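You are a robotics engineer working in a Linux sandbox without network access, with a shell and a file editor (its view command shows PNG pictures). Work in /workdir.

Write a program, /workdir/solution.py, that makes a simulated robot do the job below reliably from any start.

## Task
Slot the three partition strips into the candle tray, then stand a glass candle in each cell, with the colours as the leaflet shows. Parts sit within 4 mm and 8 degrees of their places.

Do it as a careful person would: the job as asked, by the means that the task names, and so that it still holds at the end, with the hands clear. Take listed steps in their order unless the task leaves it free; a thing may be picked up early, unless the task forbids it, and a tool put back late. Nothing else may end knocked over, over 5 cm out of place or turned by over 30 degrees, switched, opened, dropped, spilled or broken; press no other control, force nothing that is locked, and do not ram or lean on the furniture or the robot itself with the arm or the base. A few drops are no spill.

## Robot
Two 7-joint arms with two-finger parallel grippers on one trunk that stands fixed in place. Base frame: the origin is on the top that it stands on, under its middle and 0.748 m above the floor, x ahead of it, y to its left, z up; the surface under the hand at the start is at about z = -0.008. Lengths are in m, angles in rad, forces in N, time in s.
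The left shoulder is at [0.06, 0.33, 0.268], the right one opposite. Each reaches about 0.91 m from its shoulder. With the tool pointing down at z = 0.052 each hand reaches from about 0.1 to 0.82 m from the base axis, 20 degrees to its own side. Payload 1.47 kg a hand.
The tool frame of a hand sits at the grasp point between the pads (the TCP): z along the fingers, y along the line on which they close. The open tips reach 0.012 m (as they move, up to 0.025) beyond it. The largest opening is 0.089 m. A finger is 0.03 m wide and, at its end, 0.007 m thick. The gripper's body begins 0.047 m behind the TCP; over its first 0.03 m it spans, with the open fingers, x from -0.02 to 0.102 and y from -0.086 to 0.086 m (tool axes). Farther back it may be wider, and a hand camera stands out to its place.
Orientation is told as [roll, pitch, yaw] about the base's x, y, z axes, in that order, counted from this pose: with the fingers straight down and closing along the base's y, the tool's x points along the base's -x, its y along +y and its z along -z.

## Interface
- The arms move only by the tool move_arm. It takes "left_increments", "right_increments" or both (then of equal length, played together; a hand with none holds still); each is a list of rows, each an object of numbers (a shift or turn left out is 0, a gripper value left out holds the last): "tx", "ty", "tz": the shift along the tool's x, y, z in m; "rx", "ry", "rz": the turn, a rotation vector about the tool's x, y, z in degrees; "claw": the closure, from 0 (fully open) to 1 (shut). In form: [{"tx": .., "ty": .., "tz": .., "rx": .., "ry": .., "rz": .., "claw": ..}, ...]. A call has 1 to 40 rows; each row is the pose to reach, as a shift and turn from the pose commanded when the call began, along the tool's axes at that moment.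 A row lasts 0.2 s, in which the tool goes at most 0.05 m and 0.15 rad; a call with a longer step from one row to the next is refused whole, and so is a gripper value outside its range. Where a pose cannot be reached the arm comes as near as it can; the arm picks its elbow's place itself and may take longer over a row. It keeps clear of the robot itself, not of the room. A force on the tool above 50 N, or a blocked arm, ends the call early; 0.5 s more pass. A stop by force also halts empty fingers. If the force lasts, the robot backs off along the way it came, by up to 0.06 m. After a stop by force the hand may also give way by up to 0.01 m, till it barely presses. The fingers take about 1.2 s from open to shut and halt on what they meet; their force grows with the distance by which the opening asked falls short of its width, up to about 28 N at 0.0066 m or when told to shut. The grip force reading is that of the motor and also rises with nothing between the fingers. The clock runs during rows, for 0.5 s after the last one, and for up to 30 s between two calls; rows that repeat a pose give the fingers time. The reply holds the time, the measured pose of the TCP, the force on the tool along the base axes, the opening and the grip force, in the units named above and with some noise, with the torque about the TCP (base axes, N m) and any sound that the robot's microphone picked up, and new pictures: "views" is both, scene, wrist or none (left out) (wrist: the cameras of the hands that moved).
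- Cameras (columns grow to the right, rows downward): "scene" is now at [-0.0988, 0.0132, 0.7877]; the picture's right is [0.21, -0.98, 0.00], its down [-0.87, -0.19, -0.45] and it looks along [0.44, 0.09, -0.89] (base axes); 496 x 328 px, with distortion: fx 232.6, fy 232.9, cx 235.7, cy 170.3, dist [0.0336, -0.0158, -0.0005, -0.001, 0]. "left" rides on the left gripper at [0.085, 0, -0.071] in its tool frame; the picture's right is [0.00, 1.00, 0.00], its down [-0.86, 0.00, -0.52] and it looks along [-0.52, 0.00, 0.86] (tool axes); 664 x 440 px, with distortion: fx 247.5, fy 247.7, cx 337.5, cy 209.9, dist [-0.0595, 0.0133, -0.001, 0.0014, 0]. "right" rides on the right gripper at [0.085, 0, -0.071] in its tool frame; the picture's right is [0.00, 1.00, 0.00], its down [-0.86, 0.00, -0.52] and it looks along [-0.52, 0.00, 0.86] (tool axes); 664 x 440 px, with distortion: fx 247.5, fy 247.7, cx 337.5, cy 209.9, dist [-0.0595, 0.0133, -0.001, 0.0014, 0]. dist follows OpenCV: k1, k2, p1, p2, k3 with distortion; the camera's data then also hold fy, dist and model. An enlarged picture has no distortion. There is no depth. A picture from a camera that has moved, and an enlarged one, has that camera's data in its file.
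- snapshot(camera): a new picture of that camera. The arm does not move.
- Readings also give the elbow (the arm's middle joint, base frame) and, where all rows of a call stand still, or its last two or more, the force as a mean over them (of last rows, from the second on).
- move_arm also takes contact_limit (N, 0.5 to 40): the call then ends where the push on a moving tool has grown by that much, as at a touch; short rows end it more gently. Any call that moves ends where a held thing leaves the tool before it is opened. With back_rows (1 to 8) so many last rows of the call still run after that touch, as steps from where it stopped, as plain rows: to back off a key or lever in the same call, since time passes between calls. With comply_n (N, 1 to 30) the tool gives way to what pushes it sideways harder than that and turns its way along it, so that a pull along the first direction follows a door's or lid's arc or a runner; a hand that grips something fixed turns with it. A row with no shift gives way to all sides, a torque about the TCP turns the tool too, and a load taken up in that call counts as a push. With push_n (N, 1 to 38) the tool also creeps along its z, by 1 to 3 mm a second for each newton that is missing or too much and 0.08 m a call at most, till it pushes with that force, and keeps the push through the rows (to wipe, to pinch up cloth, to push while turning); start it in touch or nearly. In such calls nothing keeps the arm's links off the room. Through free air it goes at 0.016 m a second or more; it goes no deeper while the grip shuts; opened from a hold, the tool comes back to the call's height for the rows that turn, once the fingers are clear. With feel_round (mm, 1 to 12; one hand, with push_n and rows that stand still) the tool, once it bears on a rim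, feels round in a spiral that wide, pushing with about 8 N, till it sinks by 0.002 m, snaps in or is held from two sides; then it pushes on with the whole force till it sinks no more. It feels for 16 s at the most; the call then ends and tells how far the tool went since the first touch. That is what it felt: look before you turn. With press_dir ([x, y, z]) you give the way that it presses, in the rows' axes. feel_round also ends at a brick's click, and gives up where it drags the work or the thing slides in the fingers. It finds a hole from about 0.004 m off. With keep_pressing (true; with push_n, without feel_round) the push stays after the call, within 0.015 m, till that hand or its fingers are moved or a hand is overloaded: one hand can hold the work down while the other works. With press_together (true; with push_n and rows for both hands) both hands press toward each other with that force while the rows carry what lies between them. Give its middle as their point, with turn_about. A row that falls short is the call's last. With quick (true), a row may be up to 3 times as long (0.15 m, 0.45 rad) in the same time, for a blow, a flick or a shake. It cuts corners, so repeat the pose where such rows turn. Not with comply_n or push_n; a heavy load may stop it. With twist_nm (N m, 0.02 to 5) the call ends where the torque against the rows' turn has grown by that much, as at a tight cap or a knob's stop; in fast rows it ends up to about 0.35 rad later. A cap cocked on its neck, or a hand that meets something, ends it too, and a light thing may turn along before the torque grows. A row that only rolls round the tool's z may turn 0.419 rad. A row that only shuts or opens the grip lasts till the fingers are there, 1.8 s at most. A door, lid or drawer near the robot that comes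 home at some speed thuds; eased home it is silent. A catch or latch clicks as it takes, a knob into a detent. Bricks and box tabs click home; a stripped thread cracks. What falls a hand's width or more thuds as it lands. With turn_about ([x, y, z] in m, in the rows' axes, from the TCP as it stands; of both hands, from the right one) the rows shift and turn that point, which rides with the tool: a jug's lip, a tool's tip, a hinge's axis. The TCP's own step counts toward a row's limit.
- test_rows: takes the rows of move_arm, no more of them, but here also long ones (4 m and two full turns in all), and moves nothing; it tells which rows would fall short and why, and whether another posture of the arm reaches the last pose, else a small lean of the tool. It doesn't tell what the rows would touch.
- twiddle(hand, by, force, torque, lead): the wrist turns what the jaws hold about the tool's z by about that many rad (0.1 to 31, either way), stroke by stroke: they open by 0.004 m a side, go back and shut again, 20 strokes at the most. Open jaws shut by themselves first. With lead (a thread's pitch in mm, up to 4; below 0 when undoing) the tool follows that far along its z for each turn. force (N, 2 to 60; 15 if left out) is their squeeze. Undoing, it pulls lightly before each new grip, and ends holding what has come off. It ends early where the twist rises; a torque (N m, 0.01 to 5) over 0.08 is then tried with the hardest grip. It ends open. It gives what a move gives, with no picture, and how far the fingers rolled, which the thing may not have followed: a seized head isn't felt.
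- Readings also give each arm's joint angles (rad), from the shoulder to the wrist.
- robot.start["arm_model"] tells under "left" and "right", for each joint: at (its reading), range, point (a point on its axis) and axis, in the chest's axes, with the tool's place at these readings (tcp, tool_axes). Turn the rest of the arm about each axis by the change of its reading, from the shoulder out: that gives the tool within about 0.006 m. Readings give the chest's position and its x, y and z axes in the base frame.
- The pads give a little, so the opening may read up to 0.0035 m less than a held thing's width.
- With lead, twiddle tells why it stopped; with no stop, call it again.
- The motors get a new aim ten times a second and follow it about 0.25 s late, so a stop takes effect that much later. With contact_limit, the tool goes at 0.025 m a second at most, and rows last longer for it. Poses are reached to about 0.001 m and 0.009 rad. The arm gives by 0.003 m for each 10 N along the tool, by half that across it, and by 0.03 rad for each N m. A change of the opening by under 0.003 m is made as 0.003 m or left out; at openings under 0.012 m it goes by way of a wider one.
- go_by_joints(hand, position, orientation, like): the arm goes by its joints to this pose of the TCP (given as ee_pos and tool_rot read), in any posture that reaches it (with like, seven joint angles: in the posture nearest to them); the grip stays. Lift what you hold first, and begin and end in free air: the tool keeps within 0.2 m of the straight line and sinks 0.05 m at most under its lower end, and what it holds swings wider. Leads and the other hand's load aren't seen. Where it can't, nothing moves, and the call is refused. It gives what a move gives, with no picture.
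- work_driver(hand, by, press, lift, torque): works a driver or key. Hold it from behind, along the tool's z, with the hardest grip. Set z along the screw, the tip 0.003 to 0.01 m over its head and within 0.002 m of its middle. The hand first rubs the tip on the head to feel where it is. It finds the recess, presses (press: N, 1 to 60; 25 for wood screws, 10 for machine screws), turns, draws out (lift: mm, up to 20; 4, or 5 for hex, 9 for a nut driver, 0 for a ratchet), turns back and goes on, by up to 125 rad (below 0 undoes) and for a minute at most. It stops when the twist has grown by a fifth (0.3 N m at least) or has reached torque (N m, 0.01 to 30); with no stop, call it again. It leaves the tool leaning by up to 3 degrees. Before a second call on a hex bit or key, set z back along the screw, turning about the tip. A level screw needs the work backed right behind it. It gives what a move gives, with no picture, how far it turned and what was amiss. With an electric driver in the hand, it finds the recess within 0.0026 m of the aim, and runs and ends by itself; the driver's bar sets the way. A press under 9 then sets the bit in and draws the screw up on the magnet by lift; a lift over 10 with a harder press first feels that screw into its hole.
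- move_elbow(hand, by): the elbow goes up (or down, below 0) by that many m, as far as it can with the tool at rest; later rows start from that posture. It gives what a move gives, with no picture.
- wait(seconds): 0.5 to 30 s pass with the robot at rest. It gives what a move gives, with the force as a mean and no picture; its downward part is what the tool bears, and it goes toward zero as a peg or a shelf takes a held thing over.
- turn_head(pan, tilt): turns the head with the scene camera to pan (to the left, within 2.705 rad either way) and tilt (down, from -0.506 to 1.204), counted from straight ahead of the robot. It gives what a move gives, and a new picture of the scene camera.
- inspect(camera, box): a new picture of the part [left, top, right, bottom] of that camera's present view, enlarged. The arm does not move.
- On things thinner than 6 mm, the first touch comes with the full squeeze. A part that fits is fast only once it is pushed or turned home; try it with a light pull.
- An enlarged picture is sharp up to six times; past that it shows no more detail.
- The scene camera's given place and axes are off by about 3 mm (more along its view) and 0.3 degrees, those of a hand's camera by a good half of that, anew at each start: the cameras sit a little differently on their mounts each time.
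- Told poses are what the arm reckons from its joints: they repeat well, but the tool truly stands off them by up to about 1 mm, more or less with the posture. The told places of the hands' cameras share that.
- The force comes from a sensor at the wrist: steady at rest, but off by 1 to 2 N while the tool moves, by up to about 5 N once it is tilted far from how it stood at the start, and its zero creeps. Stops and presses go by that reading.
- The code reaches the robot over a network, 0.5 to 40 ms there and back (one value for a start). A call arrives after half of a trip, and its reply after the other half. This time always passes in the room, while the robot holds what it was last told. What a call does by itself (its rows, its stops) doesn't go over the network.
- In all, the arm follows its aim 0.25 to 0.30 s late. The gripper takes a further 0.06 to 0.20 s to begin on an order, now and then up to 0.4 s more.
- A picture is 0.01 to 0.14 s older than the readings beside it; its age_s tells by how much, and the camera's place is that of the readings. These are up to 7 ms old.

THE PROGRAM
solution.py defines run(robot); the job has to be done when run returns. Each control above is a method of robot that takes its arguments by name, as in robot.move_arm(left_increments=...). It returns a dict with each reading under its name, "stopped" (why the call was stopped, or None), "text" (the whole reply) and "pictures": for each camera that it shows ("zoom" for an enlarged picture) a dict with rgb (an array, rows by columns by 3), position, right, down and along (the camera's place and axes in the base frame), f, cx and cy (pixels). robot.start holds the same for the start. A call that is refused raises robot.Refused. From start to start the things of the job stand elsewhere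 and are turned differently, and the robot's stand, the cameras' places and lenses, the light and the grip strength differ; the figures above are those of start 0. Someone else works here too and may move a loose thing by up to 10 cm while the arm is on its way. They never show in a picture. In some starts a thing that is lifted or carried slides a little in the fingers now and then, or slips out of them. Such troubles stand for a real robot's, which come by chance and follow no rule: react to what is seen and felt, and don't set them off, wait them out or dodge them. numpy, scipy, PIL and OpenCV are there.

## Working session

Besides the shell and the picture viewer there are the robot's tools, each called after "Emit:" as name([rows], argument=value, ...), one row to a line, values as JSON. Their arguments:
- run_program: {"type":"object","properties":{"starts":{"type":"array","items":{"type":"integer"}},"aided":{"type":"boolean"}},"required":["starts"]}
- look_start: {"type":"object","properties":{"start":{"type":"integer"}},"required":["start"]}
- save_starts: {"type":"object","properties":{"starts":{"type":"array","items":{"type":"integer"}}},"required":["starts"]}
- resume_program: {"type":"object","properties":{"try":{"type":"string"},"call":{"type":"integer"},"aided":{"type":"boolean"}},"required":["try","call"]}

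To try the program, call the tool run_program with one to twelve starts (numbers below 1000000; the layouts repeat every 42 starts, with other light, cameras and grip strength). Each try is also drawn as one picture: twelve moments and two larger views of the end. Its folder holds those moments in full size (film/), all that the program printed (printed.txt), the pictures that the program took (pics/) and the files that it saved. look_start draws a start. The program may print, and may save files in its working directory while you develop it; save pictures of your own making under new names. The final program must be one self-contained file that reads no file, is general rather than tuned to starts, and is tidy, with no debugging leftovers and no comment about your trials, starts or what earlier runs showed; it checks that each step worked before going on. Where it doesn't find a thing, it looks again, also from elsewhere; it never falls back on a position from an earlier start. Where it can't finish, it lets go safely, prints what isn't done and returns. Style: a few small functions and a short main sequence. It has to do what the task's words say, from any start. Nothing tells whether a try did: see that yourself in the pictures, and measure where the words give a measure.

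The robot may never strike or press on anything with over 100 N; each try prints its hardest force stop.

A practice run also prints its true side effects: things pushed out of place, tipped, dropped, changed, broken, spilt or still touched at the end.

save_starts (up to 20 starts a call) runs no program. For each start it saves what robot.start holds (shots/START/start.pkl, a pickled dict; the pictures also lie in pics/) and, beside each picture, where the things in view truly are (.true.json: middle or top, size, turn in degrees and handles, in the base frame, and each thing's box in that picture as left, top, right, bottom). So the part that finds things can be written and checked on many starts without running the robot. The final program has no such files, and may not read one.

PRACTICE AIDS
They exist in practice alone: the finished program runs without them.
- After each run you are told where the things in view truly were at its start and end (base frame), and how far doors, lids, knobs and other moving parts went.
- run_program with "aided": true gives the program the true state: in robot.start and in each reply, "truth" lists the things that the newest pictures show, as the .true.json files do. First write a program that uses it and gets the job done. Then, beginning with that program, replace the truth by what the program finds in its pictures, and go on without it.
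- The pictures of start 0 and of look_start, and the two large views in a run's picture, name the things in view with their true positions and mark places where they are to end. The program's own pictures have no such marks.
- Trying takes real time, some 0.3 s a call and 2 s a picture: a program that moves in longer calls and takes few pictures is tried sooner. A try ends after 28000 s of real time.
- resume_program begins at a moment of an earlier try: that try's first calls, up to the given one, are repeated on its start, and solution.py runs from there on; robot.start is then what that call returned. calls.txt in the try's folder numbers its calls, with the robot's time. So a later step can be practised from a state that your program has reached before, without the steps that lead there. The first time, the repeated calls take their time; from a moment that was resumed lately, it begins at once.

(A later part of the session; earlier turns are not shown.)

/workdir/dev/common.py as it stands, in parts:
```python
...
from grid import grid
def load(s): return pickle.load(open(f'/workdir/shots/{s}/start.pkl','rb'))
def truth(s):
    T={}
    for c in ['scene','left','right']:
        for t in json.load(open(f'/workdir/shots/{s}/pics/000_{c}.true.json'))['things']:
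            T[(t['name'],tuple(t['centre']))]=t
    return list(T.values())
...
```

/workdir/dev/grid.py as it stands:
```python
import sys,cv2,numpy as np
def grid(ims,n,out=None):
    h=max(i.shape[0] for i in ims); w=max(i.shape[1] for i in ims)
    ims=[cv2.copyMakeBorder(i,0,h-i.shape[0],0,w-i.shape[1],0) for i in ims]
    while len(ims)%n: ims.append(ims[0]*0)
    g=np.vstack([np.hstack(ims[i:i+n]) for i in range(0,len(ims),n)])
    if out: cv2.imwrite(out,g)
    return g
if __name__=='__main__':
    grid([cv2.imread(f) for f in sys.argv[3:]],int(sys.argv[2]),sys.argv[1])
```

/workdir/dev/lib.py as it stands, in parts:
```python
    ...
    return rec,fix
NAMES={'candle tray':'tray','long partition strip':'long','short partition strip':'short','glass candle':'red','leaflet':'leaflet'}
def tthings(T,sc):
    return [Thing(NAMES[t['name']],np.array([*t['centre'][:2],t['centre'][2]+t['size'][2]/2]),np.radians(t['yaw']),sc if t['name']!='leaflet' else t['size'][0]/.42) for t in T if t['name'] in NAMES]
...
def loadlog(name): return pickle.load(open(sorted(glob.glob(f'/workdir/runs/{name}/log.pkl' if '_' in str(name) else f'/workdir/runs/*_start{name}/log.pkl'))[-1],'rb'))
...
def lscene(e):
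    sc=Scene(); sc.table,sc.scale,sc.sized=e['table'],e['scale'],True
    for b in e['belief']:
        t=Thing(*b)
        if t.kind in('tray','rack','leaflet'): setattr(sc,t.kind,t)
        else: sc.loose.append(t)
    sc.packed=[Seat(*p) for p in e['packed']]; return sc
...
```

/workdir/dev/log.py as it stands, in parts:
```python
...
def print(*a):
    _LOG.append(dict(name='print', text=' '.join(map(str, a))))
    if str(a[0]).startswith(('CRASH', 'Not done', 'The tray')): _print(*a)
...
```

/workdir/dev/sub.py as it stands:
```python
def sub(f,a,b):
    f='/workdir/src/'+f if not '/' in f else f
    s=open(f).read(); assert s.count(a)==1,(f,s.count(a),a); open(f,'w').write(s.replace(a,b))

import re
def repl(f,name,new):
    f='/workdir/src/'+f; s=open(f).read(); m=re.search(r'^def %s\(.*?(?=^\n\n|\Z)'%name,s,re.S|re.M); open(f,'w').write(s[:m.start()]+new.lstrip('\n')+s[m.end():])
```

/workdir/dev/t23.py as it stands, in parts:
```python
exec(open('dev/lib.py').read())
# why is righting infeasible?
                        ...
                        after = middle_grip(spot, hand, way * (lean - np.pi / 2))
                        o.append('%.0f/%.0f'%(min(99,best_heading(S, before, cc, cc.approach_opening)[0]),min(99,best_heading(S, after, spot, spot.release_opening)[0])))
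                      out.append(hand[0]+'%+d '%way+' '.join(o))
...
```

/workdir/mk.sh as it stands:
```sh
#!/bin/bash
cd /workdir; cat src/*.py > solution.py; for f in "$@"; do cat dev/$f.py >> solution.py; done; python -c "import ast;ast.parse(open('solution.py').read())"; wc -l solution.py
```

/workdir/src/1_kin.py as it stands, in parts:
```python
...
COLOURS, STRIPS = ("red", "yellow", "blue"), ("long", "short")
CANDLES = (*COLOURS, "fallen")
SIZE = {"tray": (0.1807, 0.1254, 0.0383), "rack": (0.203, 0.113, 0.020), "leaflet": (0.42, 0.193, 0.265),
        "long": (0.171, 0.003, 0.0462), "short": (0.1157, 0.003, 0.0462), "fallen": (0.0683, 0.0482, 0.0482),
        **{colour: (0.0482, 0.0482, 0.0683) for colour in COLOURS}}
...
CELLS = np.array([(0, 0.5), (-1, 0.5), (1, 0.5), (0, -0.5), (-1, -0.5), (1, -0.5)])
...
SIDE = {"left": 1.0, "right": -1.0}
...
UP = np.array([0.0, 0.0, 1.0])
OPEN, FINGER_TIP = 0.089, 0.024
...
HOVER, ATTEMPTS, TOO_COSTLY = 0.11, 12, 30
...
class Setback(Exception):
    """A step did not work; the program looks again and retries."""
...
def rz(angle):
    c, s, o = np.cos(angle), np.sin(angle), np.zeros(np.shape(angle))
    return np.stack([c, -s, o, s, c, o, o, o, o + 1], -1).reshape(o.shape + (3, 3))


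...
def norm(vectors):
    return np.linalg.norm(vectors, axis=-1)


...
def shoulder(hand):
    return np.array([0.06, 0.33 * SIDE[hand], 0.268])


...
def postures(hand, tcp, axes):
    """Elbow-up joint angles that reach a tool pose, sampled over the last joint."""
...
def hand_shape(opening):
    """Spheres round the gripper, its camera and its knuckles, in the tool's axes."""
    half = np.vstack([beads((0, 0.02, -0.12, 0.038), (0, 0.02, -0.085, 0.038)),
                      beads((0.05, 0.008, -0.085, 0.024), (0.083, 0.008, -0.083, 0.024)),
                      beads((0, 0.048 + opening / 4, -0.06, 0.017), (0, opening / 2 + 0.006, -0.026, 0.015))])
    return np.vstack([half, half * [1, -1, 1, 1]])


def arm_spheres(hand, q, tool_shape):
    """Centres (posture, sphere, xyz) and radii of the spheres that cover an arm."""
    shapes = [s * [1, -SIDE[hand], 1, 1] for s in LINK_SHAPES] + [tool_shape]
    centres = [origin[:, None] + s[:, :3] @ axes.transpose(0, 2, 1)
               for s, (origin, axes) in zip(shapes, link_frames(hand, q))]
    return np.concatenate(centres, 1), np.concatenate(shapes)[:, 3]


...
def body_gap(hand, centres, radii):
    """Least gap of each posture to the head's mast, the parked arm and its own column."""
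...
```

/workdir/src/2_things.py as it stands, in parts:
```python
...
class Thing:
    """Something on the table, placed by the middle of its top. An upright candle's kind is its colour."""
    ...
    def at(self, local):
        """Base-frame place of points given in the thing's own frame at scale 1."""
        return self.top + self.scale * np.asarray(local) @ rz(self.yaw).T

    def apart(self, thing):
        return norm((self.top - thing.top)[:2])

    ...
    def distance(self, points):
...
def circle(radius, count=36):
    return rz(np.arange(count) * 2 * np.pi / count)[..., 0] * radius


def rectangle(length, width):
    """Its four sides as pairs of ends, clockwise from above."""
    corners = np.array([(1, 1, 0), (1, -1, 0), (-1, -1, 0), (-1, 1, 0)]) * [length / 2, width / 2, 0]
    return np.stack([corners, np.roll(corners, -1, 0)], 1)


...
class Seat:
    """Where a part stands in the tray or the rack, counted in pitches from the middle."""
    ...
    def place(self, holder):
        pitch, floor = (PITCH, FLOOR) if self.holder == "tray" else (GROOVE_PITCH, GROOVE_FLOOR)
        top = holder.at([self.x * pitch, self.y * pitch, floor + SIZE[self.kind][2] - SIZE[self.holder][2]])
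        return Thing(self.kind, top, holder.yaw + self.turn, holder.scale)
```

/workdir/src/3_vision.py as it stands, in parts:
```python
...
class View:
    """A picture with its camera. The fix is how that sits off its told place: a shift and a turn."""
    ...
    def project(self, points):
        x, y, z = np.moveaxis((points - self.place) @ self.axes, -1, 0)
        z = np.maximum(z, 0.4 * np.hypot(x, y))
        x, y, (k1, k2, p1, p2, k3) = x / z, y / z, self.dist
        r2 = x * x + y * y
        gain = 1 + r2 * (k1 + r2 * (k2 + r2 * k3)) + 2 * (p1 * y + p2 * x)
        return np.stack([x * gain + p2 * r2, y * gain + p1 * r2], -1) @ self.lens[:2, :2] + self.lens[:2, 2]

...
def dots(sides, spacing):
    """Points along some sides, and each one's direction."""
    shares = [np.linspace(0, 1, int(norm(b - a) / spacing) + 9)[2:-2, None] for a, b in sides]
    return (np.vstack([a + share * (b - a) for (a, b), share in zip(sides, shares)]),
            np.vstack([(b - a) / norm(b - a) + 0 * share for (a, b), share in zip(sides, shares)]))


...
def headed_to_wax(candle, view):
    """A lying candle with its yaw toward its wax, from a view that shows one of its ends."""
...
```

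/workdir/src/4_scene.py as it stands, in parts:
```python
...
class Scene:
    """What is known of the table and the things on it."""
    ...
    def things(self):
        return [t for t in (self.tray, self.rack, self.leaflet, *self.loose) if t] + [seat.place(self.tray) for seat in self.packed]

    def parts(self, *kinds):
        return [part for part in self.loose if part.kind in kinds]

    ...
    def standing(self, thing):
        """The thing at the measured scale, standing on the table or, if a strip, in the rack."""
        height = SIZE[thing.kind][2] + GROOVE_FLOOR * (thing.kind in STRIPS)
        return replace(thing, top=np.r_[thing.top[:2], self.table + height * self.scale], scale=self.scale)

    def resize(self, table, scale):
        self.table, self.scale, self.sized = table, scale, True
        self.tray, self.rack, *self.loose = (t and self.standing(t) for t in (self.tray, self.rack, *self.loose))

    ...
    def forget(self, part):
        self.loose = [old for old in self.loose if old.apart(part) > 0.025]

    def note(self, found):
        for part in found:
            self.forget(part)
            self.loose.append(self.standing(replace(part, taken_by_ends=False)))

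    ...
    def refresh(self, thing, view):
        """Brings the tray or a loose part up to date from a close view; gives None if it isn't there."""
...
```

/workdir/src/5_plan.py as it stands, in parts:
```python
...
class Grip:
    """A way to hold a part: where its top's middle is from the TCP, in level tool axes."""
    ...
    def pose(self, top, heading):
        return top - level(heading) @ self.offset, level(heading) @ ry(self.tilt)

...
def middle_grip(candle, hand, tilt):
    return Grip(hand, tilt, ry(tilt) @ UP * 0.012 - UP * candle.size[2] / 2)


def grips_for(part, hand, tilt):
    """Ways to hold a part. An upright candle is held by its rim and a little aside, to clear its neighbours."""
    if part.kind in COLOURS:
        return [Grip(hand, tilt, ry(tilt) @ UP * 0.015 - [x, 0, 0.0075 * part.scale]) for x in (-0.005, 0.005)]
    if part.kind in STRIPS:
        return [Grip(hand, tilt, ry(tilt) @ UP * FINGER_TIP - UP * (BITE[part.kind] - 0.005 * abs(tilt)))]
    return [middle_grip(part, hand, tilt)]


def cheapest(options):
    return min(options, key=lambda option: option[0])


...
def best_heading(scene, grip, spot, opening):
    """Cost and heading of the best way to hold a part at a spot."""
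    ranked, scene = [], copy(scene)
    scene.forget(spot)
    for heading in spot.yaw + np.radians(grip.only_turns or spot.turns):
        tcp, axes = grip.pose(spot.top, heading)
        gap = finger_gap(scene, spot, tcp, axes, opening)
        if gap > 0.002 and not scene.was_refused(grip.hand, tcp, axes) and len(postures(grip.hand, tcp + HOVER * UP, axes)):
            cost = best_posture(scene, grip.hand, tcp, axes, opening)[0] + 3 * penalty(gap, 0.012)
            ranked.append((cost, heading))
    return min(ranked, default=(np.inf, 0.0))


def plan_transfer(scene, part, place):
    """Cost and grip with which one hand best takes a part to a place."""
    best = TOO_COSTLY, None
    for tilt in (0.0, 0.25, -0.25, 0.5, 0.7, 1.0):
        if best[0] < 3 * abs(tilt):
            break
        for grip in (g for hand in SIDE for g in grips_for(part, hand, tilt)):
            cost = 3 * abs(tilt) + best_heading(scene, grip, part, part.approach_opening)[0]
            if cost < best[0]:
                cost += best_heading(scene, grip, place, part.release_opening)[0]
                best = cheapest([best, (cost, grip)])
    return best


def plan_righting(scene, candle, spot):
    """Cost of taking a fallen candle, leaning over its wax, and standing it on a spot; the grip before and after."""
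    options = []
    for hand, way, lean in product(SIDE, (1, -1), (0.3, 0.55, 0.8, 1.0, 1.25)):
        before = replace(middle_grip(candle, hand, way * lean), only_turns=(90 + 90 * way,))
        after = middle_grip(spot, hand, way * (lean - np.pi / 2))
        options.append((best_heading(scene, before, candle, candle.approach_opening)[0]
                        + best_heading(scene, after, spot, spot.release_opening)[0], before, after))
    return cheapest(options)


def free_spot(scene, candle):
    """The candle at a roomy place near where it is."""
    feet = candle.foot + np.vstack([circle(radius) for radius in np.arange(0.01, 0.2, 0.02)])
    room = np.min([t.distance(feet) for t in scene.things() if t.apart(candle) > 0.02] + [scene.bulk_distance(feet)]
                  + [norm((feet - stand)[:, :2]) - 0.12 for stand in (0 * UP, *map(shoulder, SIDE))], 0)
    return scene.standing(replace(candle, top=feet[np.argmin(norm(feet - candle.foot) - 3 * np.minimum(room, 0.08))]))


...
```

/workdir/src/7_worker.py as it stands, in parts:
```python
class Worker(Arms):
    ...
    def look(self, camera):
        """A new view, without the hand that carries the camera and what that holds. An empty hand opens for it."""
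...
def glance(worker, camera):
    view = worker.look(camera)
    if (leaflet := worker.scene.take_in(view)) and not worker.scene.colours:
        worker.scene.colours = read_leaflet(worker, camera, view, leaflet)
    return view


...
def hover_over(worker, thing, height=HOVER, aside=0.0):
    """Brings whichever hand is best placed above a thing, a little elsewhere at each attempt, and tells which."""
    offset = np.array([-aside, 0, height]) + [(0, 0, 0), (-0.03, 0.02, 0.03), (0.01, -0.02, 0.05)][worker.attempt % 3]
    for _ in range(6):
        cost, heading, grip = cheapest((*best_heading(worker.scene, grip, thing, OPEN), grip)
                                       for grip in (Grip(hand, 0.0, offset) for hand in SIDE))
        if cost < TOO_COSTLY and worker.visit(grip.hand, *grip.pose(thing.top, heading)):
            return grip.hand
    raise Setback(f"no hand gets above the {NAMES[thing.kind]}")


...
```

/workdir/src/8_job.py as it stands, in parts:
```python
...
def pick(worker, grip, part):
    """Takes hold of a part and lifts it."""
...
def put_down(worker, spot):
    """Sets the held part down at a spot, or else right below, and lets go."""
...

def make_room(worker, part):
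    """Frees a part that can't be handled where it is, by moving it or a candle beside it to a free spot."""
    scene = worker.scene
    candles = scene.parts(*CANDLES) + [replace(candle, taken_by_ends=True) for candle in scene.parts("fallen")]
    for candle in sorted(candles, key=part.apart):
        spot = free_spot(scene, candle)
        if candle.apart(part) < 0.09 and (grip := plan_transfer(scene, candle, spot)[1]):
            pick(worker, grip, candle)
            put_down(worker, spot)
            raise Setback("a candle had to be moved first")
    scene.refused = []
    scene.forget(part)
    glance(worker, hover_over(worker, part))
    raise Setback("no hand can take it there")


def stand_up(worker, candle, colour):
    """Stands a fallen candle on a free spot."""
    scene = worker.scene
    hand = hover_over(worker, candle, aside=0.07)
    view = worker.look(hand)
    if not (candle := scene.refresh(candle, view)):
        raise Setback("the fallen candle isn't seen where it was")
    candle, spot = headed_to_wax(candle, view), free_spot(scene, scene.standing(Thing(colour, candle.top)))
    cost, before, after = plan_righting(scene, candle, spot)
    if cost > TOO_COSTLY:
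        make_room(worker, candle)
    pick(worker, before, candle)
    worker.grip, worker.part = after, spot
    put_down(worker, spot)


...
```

View /workdir/view/a.png

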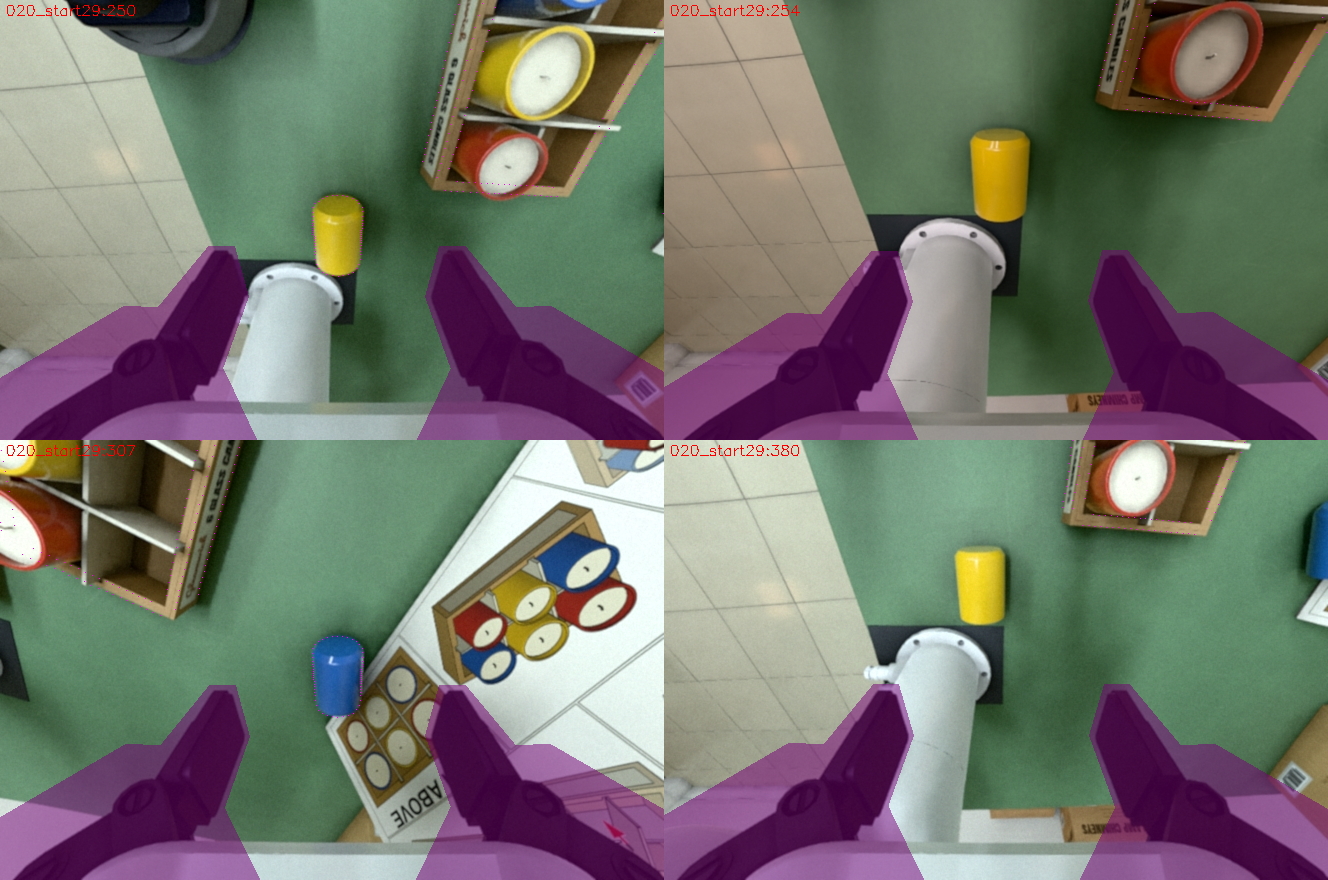

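```bash
cd /workdir && python - <<'EOF'
exec(open('dev/lib.py').read())
L=loadlog('020_start29')
for e in L:
    if 243<=e.get('n',0)<=254: print(e['n'],'/'.join(e['stack']))
e=[e for e in L if e.get('n')==246][0]
S=lscene(e); print([(t.kind,t.top.round(3).tolist(),round(np.degrees(t.yaw))) for t in S.loose])
for c in S.parts('fallen'):
  for ends in (False,True):
    c=replace(c,taken_by_ends=ends); spot=free_spot(S,c); print(c.top.round(3),ends,spot.top.round(3))
    for h in SIDE:
        print('  ',h,[ '%.0f/%.0f'%(min(99,best_heading(S,middle_grip(c,h,t),c,c.approach_opening)[0]),min(99,best_heading(S,middle_grip(c,h,t),spot,c.release_opening)[0])) for t in (0,.25,-.25,.5,-.5,.7,1.0)])
c=[c for c in S.parts('fallen') if c.top[0]<.2][0]
for t in (0,.25,-.25,.5,-.5):
  for hd in (0,np.pi):
    g=middle_grip(c,'left',t); tcp,axes=g.pose(c.top,c.yaw+hd)
    for h in SIDE:
        q=postures(h,tcp,axes)
        if len(q):
            cen,rad=arm_spheres(h,q,hand_shape(c.approach_opening)); print(t,round(hd),h,len(q),'body %.3f'%body_gap(h,cen,rad).max(),len(postures(h,tcp+HOVER*UP,axes)))
EOF
```

```text
243 find_parts/stand_up/hover_over/visit/travel/hop
244 find_parts/stand_up/hover_over/visit/can_reach
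245 find_parts/stand_up/look
246 find_parts/stand_up/make_room/hover_over/visit/park/travel/hop
247 find_parts/stand_up/make_room/hover_over/visit/park/travel/hop
248 find_parts/stand_up/make_room/hover_over/visit/park/travel/hop
249 find_parts/stand_up/make_room/hover_over/visit/park/travel/hop
250 find_parts/stand_up/make_room/hover_over/visit/travel/hop
251 find_parts/stand_up/make_room/hover_over/visit/travel/hop
252 find_parts/stand_up/make_room/hover_over/visit/travel/hop
253 find_parts/stand_up/make_room/hover_over/visit/can_reach
254 find_parts/stand_up/make_room/glance/look
[('fallen', [0.38, 0.081, 0.049], 101), ('fallen', [0.477, -0.151, 0.049], 298)]
[0.38 0.08 0.05] False [0.39 0.08 0.05]
   left ['0/0', '0/0', '0/0', '0/0', '0/0', '0/0', '0/0']
   right ['0/0', '0/0', '0/0', '0/0', '0/0', '0/0', '0/0']
[0.38 0.08 0.05] True [0.39 0.08 0.05]
   left ['0/0', '0/0', '0/0', '0/0', '0/0', '0/0', '3/2']
   right ['0/0', '0/0', '0/0', '0/0', '0/0', '0/0', '3/2']
[ 0.48 -0.15  0.05] False [ 0.43 -0.14  0.05]
   left ['99/99', '99/99', '99/99', '99/99', '99/99', '2/99', '99/99']
   right ['99/99', '99/99', '99/99', '99/99', '99/99', '2/99', '99/99']
[ 0.48 -0.15  0.05] True [ 0.43 -0.14  0.05]
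   left ['99/99', '99/99', '99/99', '2/99', '2/99', '1/99', '0/99']
   right ['99/99', '99/99', '99/99', '2/99', '2/99', '1/99', '0/99']Traceback (most recent call last):
  File "<stdin>", line 12, in <module>
IndexError: list index out of range
```

```bash
cd /workdir && ls shots | tr '\n' ' '; cat dev/common.py | head -30; python - <<'EOF'
exec(open('dev/lib.py').read())
import os
ims=[]
for s in sorted(map(int,os.listdir('shots')))[:30]:
    st=pickle.load(open(f'shots/{s}/start.pkl','rb')); v=View(st['pictures']['scene']); im=v.rgb[:,:,::-1].copy()
    P=dots(rectangle(0.36,1.0)+[0.33,0,0],0.01)[0]
    for p in v.project(P): cv2.circle(im,(int(p[0]),int(p[1])),1,(255,0,255),-1)
    cv2.putText(im,str(s),(5,25),0,0.9,(0,0,255),2)
    ims.append(cv2.resize(im,None,fx=.7,fy=.7,interpolation=cv2.INTER_AREA))
grid(ims,5,'view/a.png')
EOF
```

```text
0 1 10 11 12 13 14 15 16 17 18 19 2 20 21 22 23 24 25 26 27 28 29 3 4 5 6 7 8 9 import pickle,json,numpy as np,cv2,sys,glob,os
sys.path.insert(0,'/workdir/dev')
from grid import grid
def load(s): return pickle.load(open(f'/workdir/shots/{s}/start.pkl','rb'))
def truth(s):
    T={}
    for c in ['scene','left','right']:
        for t in json.load(open(f'/workdir/shots/{s}/pics/000_{c}.true.json'))['things']:
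            T[(t['name'],tuple(t['centre']))]=t
    return list(T.values())
def pic(path):
    p=json.load(open(path[:-4]+'.json')); p={k:(np.array(v) if isinstance(v,list) else v) for k,v in p.items()}
    p['rgb']=cv2.imread(path)[:,:,::-1].copy(); return p
def proj(p,P):
    R=np.array([p['right'],p['down'],p['along']]); q=(np.asarray(P,float)-p['position'])@R.T
    x=q[...,0]/q[...,2]; y=q[...,1]/q[...,2]
    k1,k2,p1,p2,k3=p.get('dist',np.zeros(5)); r2=x*x+y*y; g=1+k1*r2+k2*r2*r2
    return np.stack([p['f']*(x*g+2*p1*x*y+p2*(r2+2*x*x))+p['cx'],p.get('fy',p['f'])*(y*g+p1*(r2+2*y*y)+2*p2*x*y)+p['cy']],-1)
def ray(p,uv):
    K=np.array([[p['f'],0,p['cx']],[0,p.get('fy',p['f']),p['cy']],[0,0,1.]])
    n=cv2.undistortPoints(np.array(uv,float).reshape(-1,1,2),K,np.array(p.get('dist',np.zeros(5)),float)).reshape(-1,2)
    return np.c_[n,np.ones(len(n))]@np.array([p['right'],p['down'],p['along']])
def onz(p,uv,z):
    d=ray(p,uv); return p['position']+d*((z-p['position'][2])/d[:,2:3])
```

View /workdir/view/a.png

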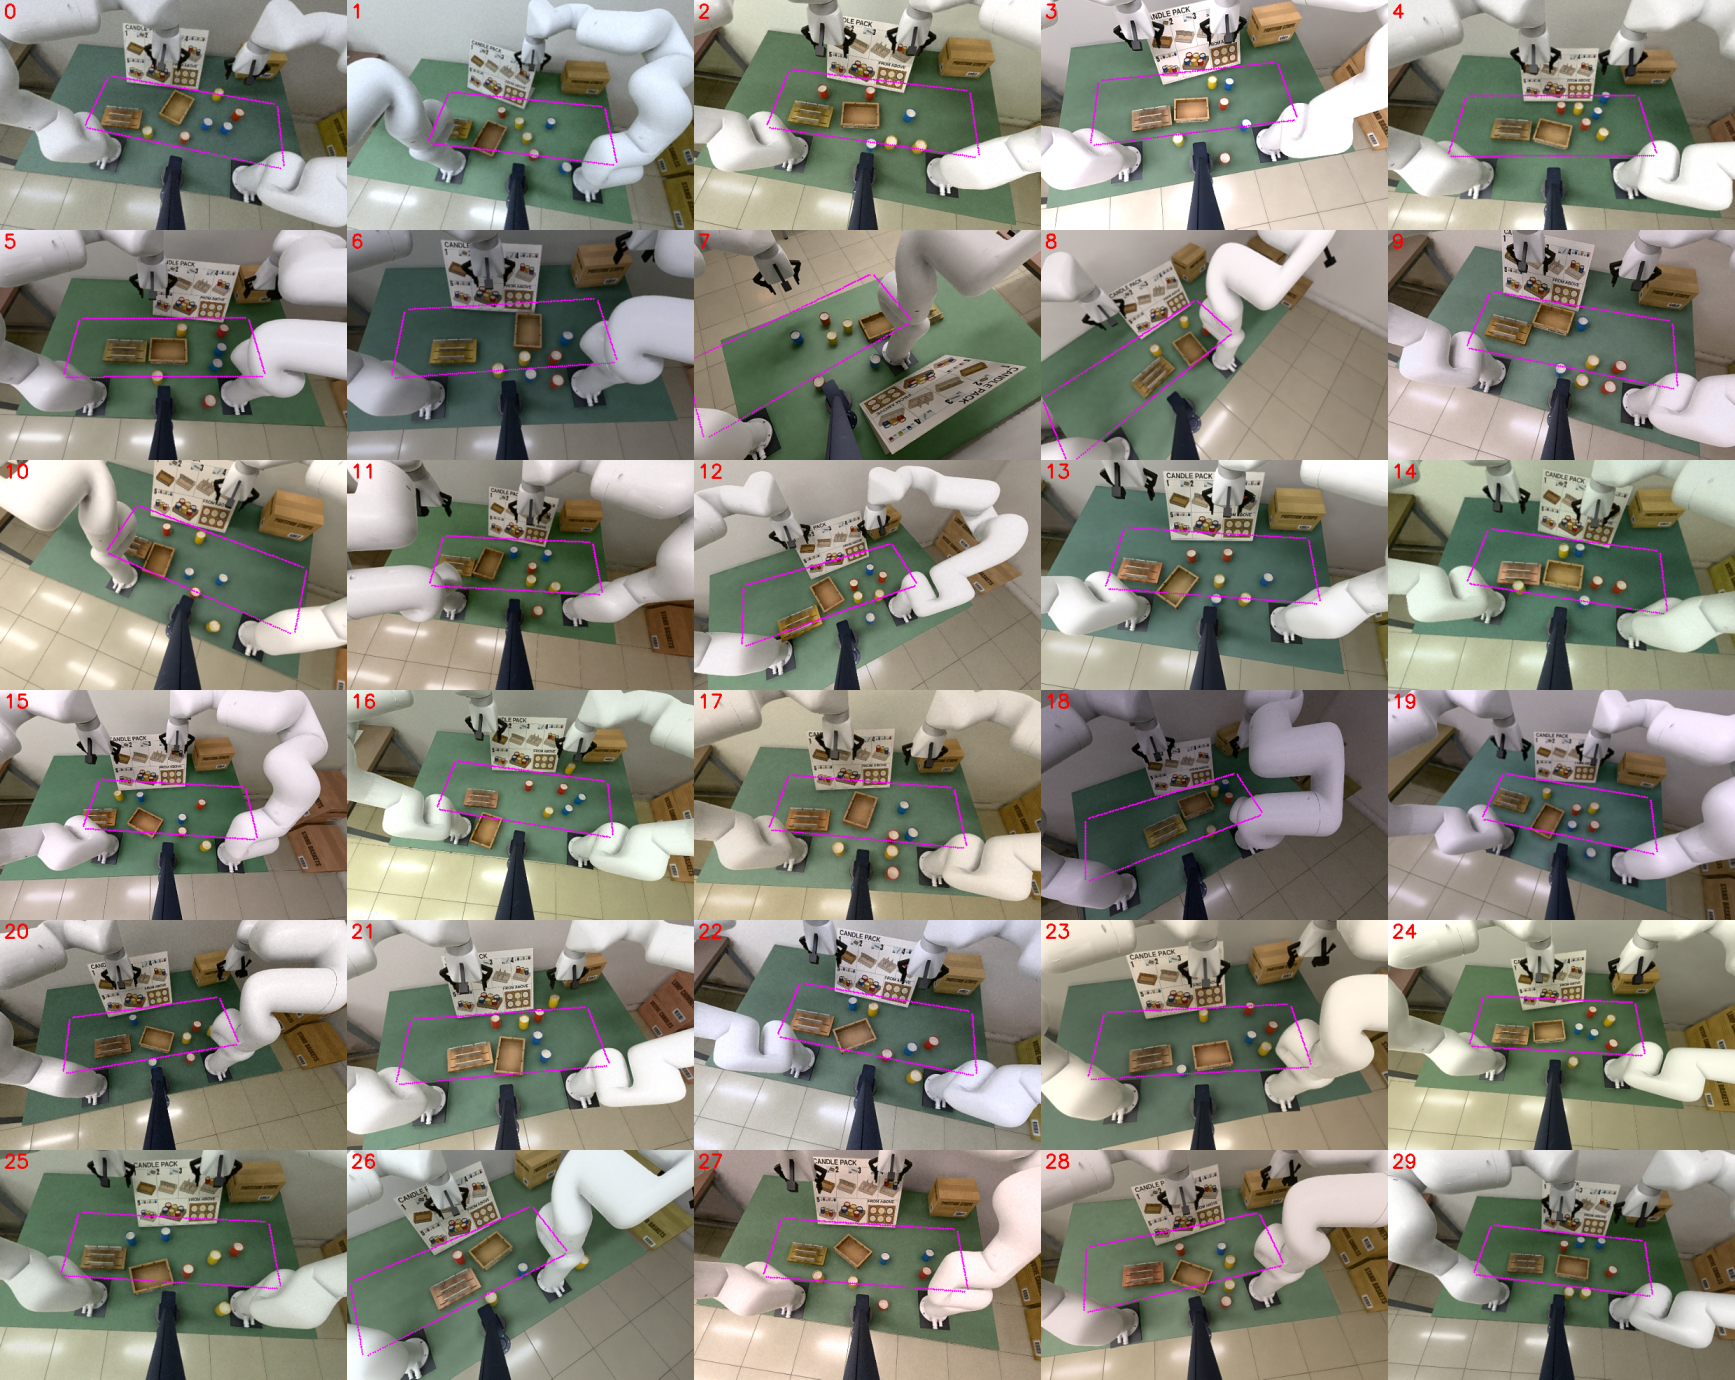

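```bash
cd /workdir && python - <<'EOF'
exec(open('dev/sub.py').read())
sub('4_scene.py','''    def note(self, found):''','''    def lacking(self, part):
        scene = copy(self)
        scene.forget(part)
        return scene

    def note(self, found):''')
sub('5_plan.py','''    ranked, scene = [], copy(scene)
    scene.forget(spot)
''','''    ranked, scene = [], scene.lacking(spot)
''')
sub('5_plan.py','''    return [middle_grip(part, hand, tilt)]
''','''    return [replace(middle_grip(part, hand, tilt), only_turns=(turn,)) for turn in part.turns]
''')
sub('5_plan.py','cost += best_heading(scene, grip, place, part.release_opening)[0]','cost += best_heading(scene.lacking(part), grip, place, part.release_opening)[0]')
repl('5_plan.py','plan_righting','''
def plan_righting(scene, candle, colour):
    """Cost of taking a fallen candle, leaning over its wax, and standing it up; the grips before and after; its spot."""
    spot, best = free_spot(scene, scene.standing(Thing(colour, candle.top))), (TOO_COSTLY, None, None)
    for lean, hand, way in product((0.8, 0.55, 0.3, 1.0, 1.25), SIDE, (1, -1)):
        before = replace(middle_grip(candle, hand, way * lean), only_turns=(90 + 90 * way,))
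        after = middle_grip(spot, hand, way * (lean - np.pi / 2))
        cost = best_heading(scene, before, candle, candle.approach_opening)[0]
        if cost < best[0] - 0.5:
            cost += best_heading(scene.lacking(candle), after, spot, spot.release_opening)[0]
            best = cheapest([best, (cost, before, after)])
    return *best, spot


def plan_room(scene, part):
    """A grip, a candle and a free spot for it, so as to get at a part; a fallen one is turned for standing up."""
    candles = scene.parts(*CANDLES) + [replace(candle, taken_by_ends=True) for candle in scene.parts("fallen")]
    for candle in sorted((candle for candle in candles if candle.apart(part) < 0.09), key=part.apart):
        spots = [free_spot(scene, candle)]
        if candle.kind == "fallen":
            spots = sorted((replace(spots[0], yaw=yaw) for yaw in np.arange(6) * np.pi / 3),
                           key=lambda spot: plan_righting(scene.lacking(candle), spot, COLOURS[0])[0])[:3]
        for spot in spots:
            if grip := plan_transfer(scene, candle, spot)[1]:
                return grip, candle, spot
    return None
''')
EOF
cat > dev/t24.py <<'EOF'
exec(open('dev/lib.py').read())
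from multiprocessing import Pool
def one(a):
    s,seed=a; rng=np.random.default_rng(s*1000+seed); T=truth(s)
    tr=[t for t in T if t['name']=='candle tray']
    if not tr: return None
    sc=(tr[0]['size'][0]+tr[0]['size'][1])/(.1807+.1254); S=Scene(); S.table,S.scale,S.sized=tr[0]['centre'][2]-tr[0]['size'][2]/2,sc,True
    for t in tthings(T,sc):
        if t.kind in('tray','leaflet'): setattr(S,t.kind,t)
        elif t.kind=='red': S.loose.append(t)
    L=loadlog(s) if glob.glob(f'/workdir/runs/*_start{s}/log.pkl') else None
    if not L: return None
    B=lscene([e for e in L if 'belief' in e][-1]); S.rack,S.leaflet=B.rack,B.leaflet
    out=[]
    base=S
    for rep in range(N):
        S=copy(base); cs=list(base.loose); rng.shuffle(cs); k=rng.integers(3,6); S.loose=cs[1:6-k]; c0=cs[0]
        S.packed=[Seat("long", "tray", 0, 0), Seat("short", "tray", -0.5, 0, np.pi / 2), Seat("short", "tray", 0.5, 0, np.pi / 2)]+[Seat('red','tray',*c) for c in CELLS[:k]]
        seat=Seat('red','tray',*CELLS[k])
        yaw=rng.uniform(0,6.3); way=rz(rng.uniform(0,6.3))[0]; c=None
        for d in np.arange(0,abs(rng.normal(0,.06))+.02,.002):
            t=S.standing(Thing('fallen',c0.top+d*way,yaw)); P=t.at(dots(rectangle(*SIZE['fallen'][:2]),.01)[0]-UP*.03)
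            if min(o.distance(P).min() for o in S.things())<0.0005 or min(norm((P-st)[:,:2]).min()-r for st,r in((0*UP,.06),(shoulder('left'),.085),(shoulder('right'),.085)))<0:
                if c: break
            else: c=t
        if not c: continue
        S.note([c]); t0=time.process_time(); hist=[]; c_first=c
        for i in range(4):
            hov=min(best_heading(S,Grip(h,0.,np.array([-.07,0,HOVER])),c,OPEN)[0] for h in SIDE)
            if hov>TOO_COSTLY: hist.append('nohover')
            cost,b,a,spot=plan_righting(S,c,'red')
            if b:
                S.forget(c); S.note([spot]); hist.append('ok' if plan_transfer(S,spot,seat.place(S.tray))[1] else 'noseat'); break
            p=plan_room(S,c)
            if not p: hist.append('stuck'); break
            S.forget(p[1]); S.note([p[2]]); me=p[1].apart(c)<.001; hist.append('self' if me else 'other')
            if me: c=replace(p[2],taken_by_ends=False)
        out.append((s,tuple(hist),time.process_time()-t0,c_first.top.round(3).tolist(),round(np.degrees(c_first.yaw)),{o.kind:round(float(o.distance(c_first.foot+.02*UP)),3) for o in (S.tray,S.rack,S.leaflet) if o and o.distance(c_first.foot+.02*UP)<.07}))
    return out
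N=int(sys.argv[1])
with Pool(os.cpu_count()) as p: R=[r for rs in p.map(one,[(s,0) for s in range(30)],1) if rs for r in rs]
from collections import Counter
print(Counter(r[1] for r in R), 'cpu mean %.1f max %.1f'%(np.mean([r[2] for r in R]),max(r[2] for r in R)))
for r in R:
    if r[1][-1]!='ok' or 'nohover' in r[1]: print(r[0],r[1],r[3][:2],r[4],r[5])
EOF
nproc; time OMP_NUM_THREADS=1 OPENBLAS_NUM_THREADS=1 python dev/t24.py 10
```

```text
2
Counter({('ok',): 205, ('self', 'ok'): 74, ('stuck',): 10, ('nohover', 'ok'): 4, ('self', 'self', 'self', 'ok'): 1, ('other', 'self', 'ok'): 1, ('nohover', 'self', 'ok'): 1}) cpu mean 1.6 max 7.6
2 ('stuck',) [0.374, 0.035] 251 {'tray': 0.033}
2 ('stuck',) [0.38, 0.019] 323 {'tray': 0.038}
2 ('stuck',) [0.377, 0.026] 126 {'tray': 0.036}
3 ('nohover', 'ok') [0.064, 0.153] 61 {}
4 ('stuck',) [0.446, -0.086] 60 {'leaflet': 0.03}
8 ('stuck',) [0.257, -0.329] 25 {'tray': 0.036}
12 ('stuck',) [0.238, -0.079] 56 {'tray': 0.038}
17 ('nohover', 'self', 'ok') [0.015, 0.116] 250 {}
17 ('nohover', 'ok') [-0.02, -0.169] 92 {}
18 ('stuck',) [0.391, -0.269] 40 {'tray': 0.038}
21 ('stuck',) [0.219, -0.131] 316 {'tray': 0.036}
24 ('nohover', 'ok') [0.016, -0.112] 275 {}
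27 ('nohover', 'ok') [0.166, -0.31] 280 {}
28 ('stuck',) [0.427, 0.051] 73 {'leaflet': 0.029}
29 ('stuck',) [0.483, -0.043] 118 {'leaflet': 0.03}
real	4m6.491s
user	7m47.426s
sys	0m1.434s
```

```bash
cd /workdir && python - <<'EOF'
exec(open('dev/sub.py').read())
sub('5_plan.py','''    return [replace(middle_grip(part, hand, tilt), only_turns=(turn,)) for turn in part.turns]
''','''    return [Grip(hand, tilt, middle_grip(part, hand, tilt).offset + [x, 0, 0], (turn,))
            for x in ([0] if part.taken_by_ends else [0, -0.015, 0.015]) for turn in part.turns]
''')
repl('8_job.py','make_room','''
def make_room(worker, part):
    """Frees a part that can't be handled where it is, by moving it or a candle beside it to a free spot."""
    scene = worker.scene
    if plan := plan_room(scene, part):
        grip, candle, spot = plan
        pick(worker, grip, candle)
        put_down(worker, spot)
        raise Setback("a candle had to be moved first")
    scene.refused = []
    scene.forget(part)
    glance(worker, hover_over(worker, part))
    raise Setback("no hand can take it there")
''')
repl('8_job.py','stand_up','''
def stand_up(worker, candle, colour):
    """Stands a fallen candle on a free spot."""
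    scene = worker.scene
    view = worker.look(hover_over(worker, candle, aside=0.07))
    if not (candle := scene.refresh(candle, view)):
        raise Setback("the fallen candle isn't seen where it was")
    scene.note([candle := headed_to_wax(candle, view)])
    _, before, after, spot = plan_righting(scene, candle, colour)
    if not before:
        make_room(worker, candle)
    pick(worker, before, candle)
    worker.grip, worker.part = after, spot
    put_down(worker, spot)
''')
s=open('dev/t24.py').read()
s=s.replace("np.array([-.07,0,HOVER])),c,OPEN)[0] for h in SIDE)","np.array([-.07,0,HOVER])+o),c,OPEN)[0] for h in SIDE for o in [(0, 0, 0), (-0.03, 0.02, 0.03), (0.02, -0.02, 0.05)])")
s=s.replace("[(s,0) for s in range(30)]","[(s,int(sys.argv[2])) for s in (map(int,sys.argv[3:]) if sys.argv[3:] else range(30))]")
open('dev/t24.py','w').write(s)
EOF
time OMP_NUM_THREADS=1 OPENBLAS_NUM_THREADS=1 python dev/t24.py 10 0 2 3 4 8 12 17 18 21 24 27 28 29
```

```text
Counter({('ok',): 81, ('self', 'ok'): 37, ('stuck',): 2}) cpu mean 1.6 max 4.0
2 ('stuck',) [0.374, 0.035] 251 {'tray': 0.033}
28 ('stuck',) [0.427, 0.051] 73 {'leaflet': 0.029}
real	1m46.180s
user	3m13.461s
sys	0m0.623s
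```

```bash
cd /workdir && python - <<'EOF'
exec(open('dev/sub.py').read())
sub('7_worker.py','(0.01, -0.02, 0.05)','(0.02, -0.02, 0.05)')
EOF
./mk.sh x2 log
```

```text
1342 solution.py
```

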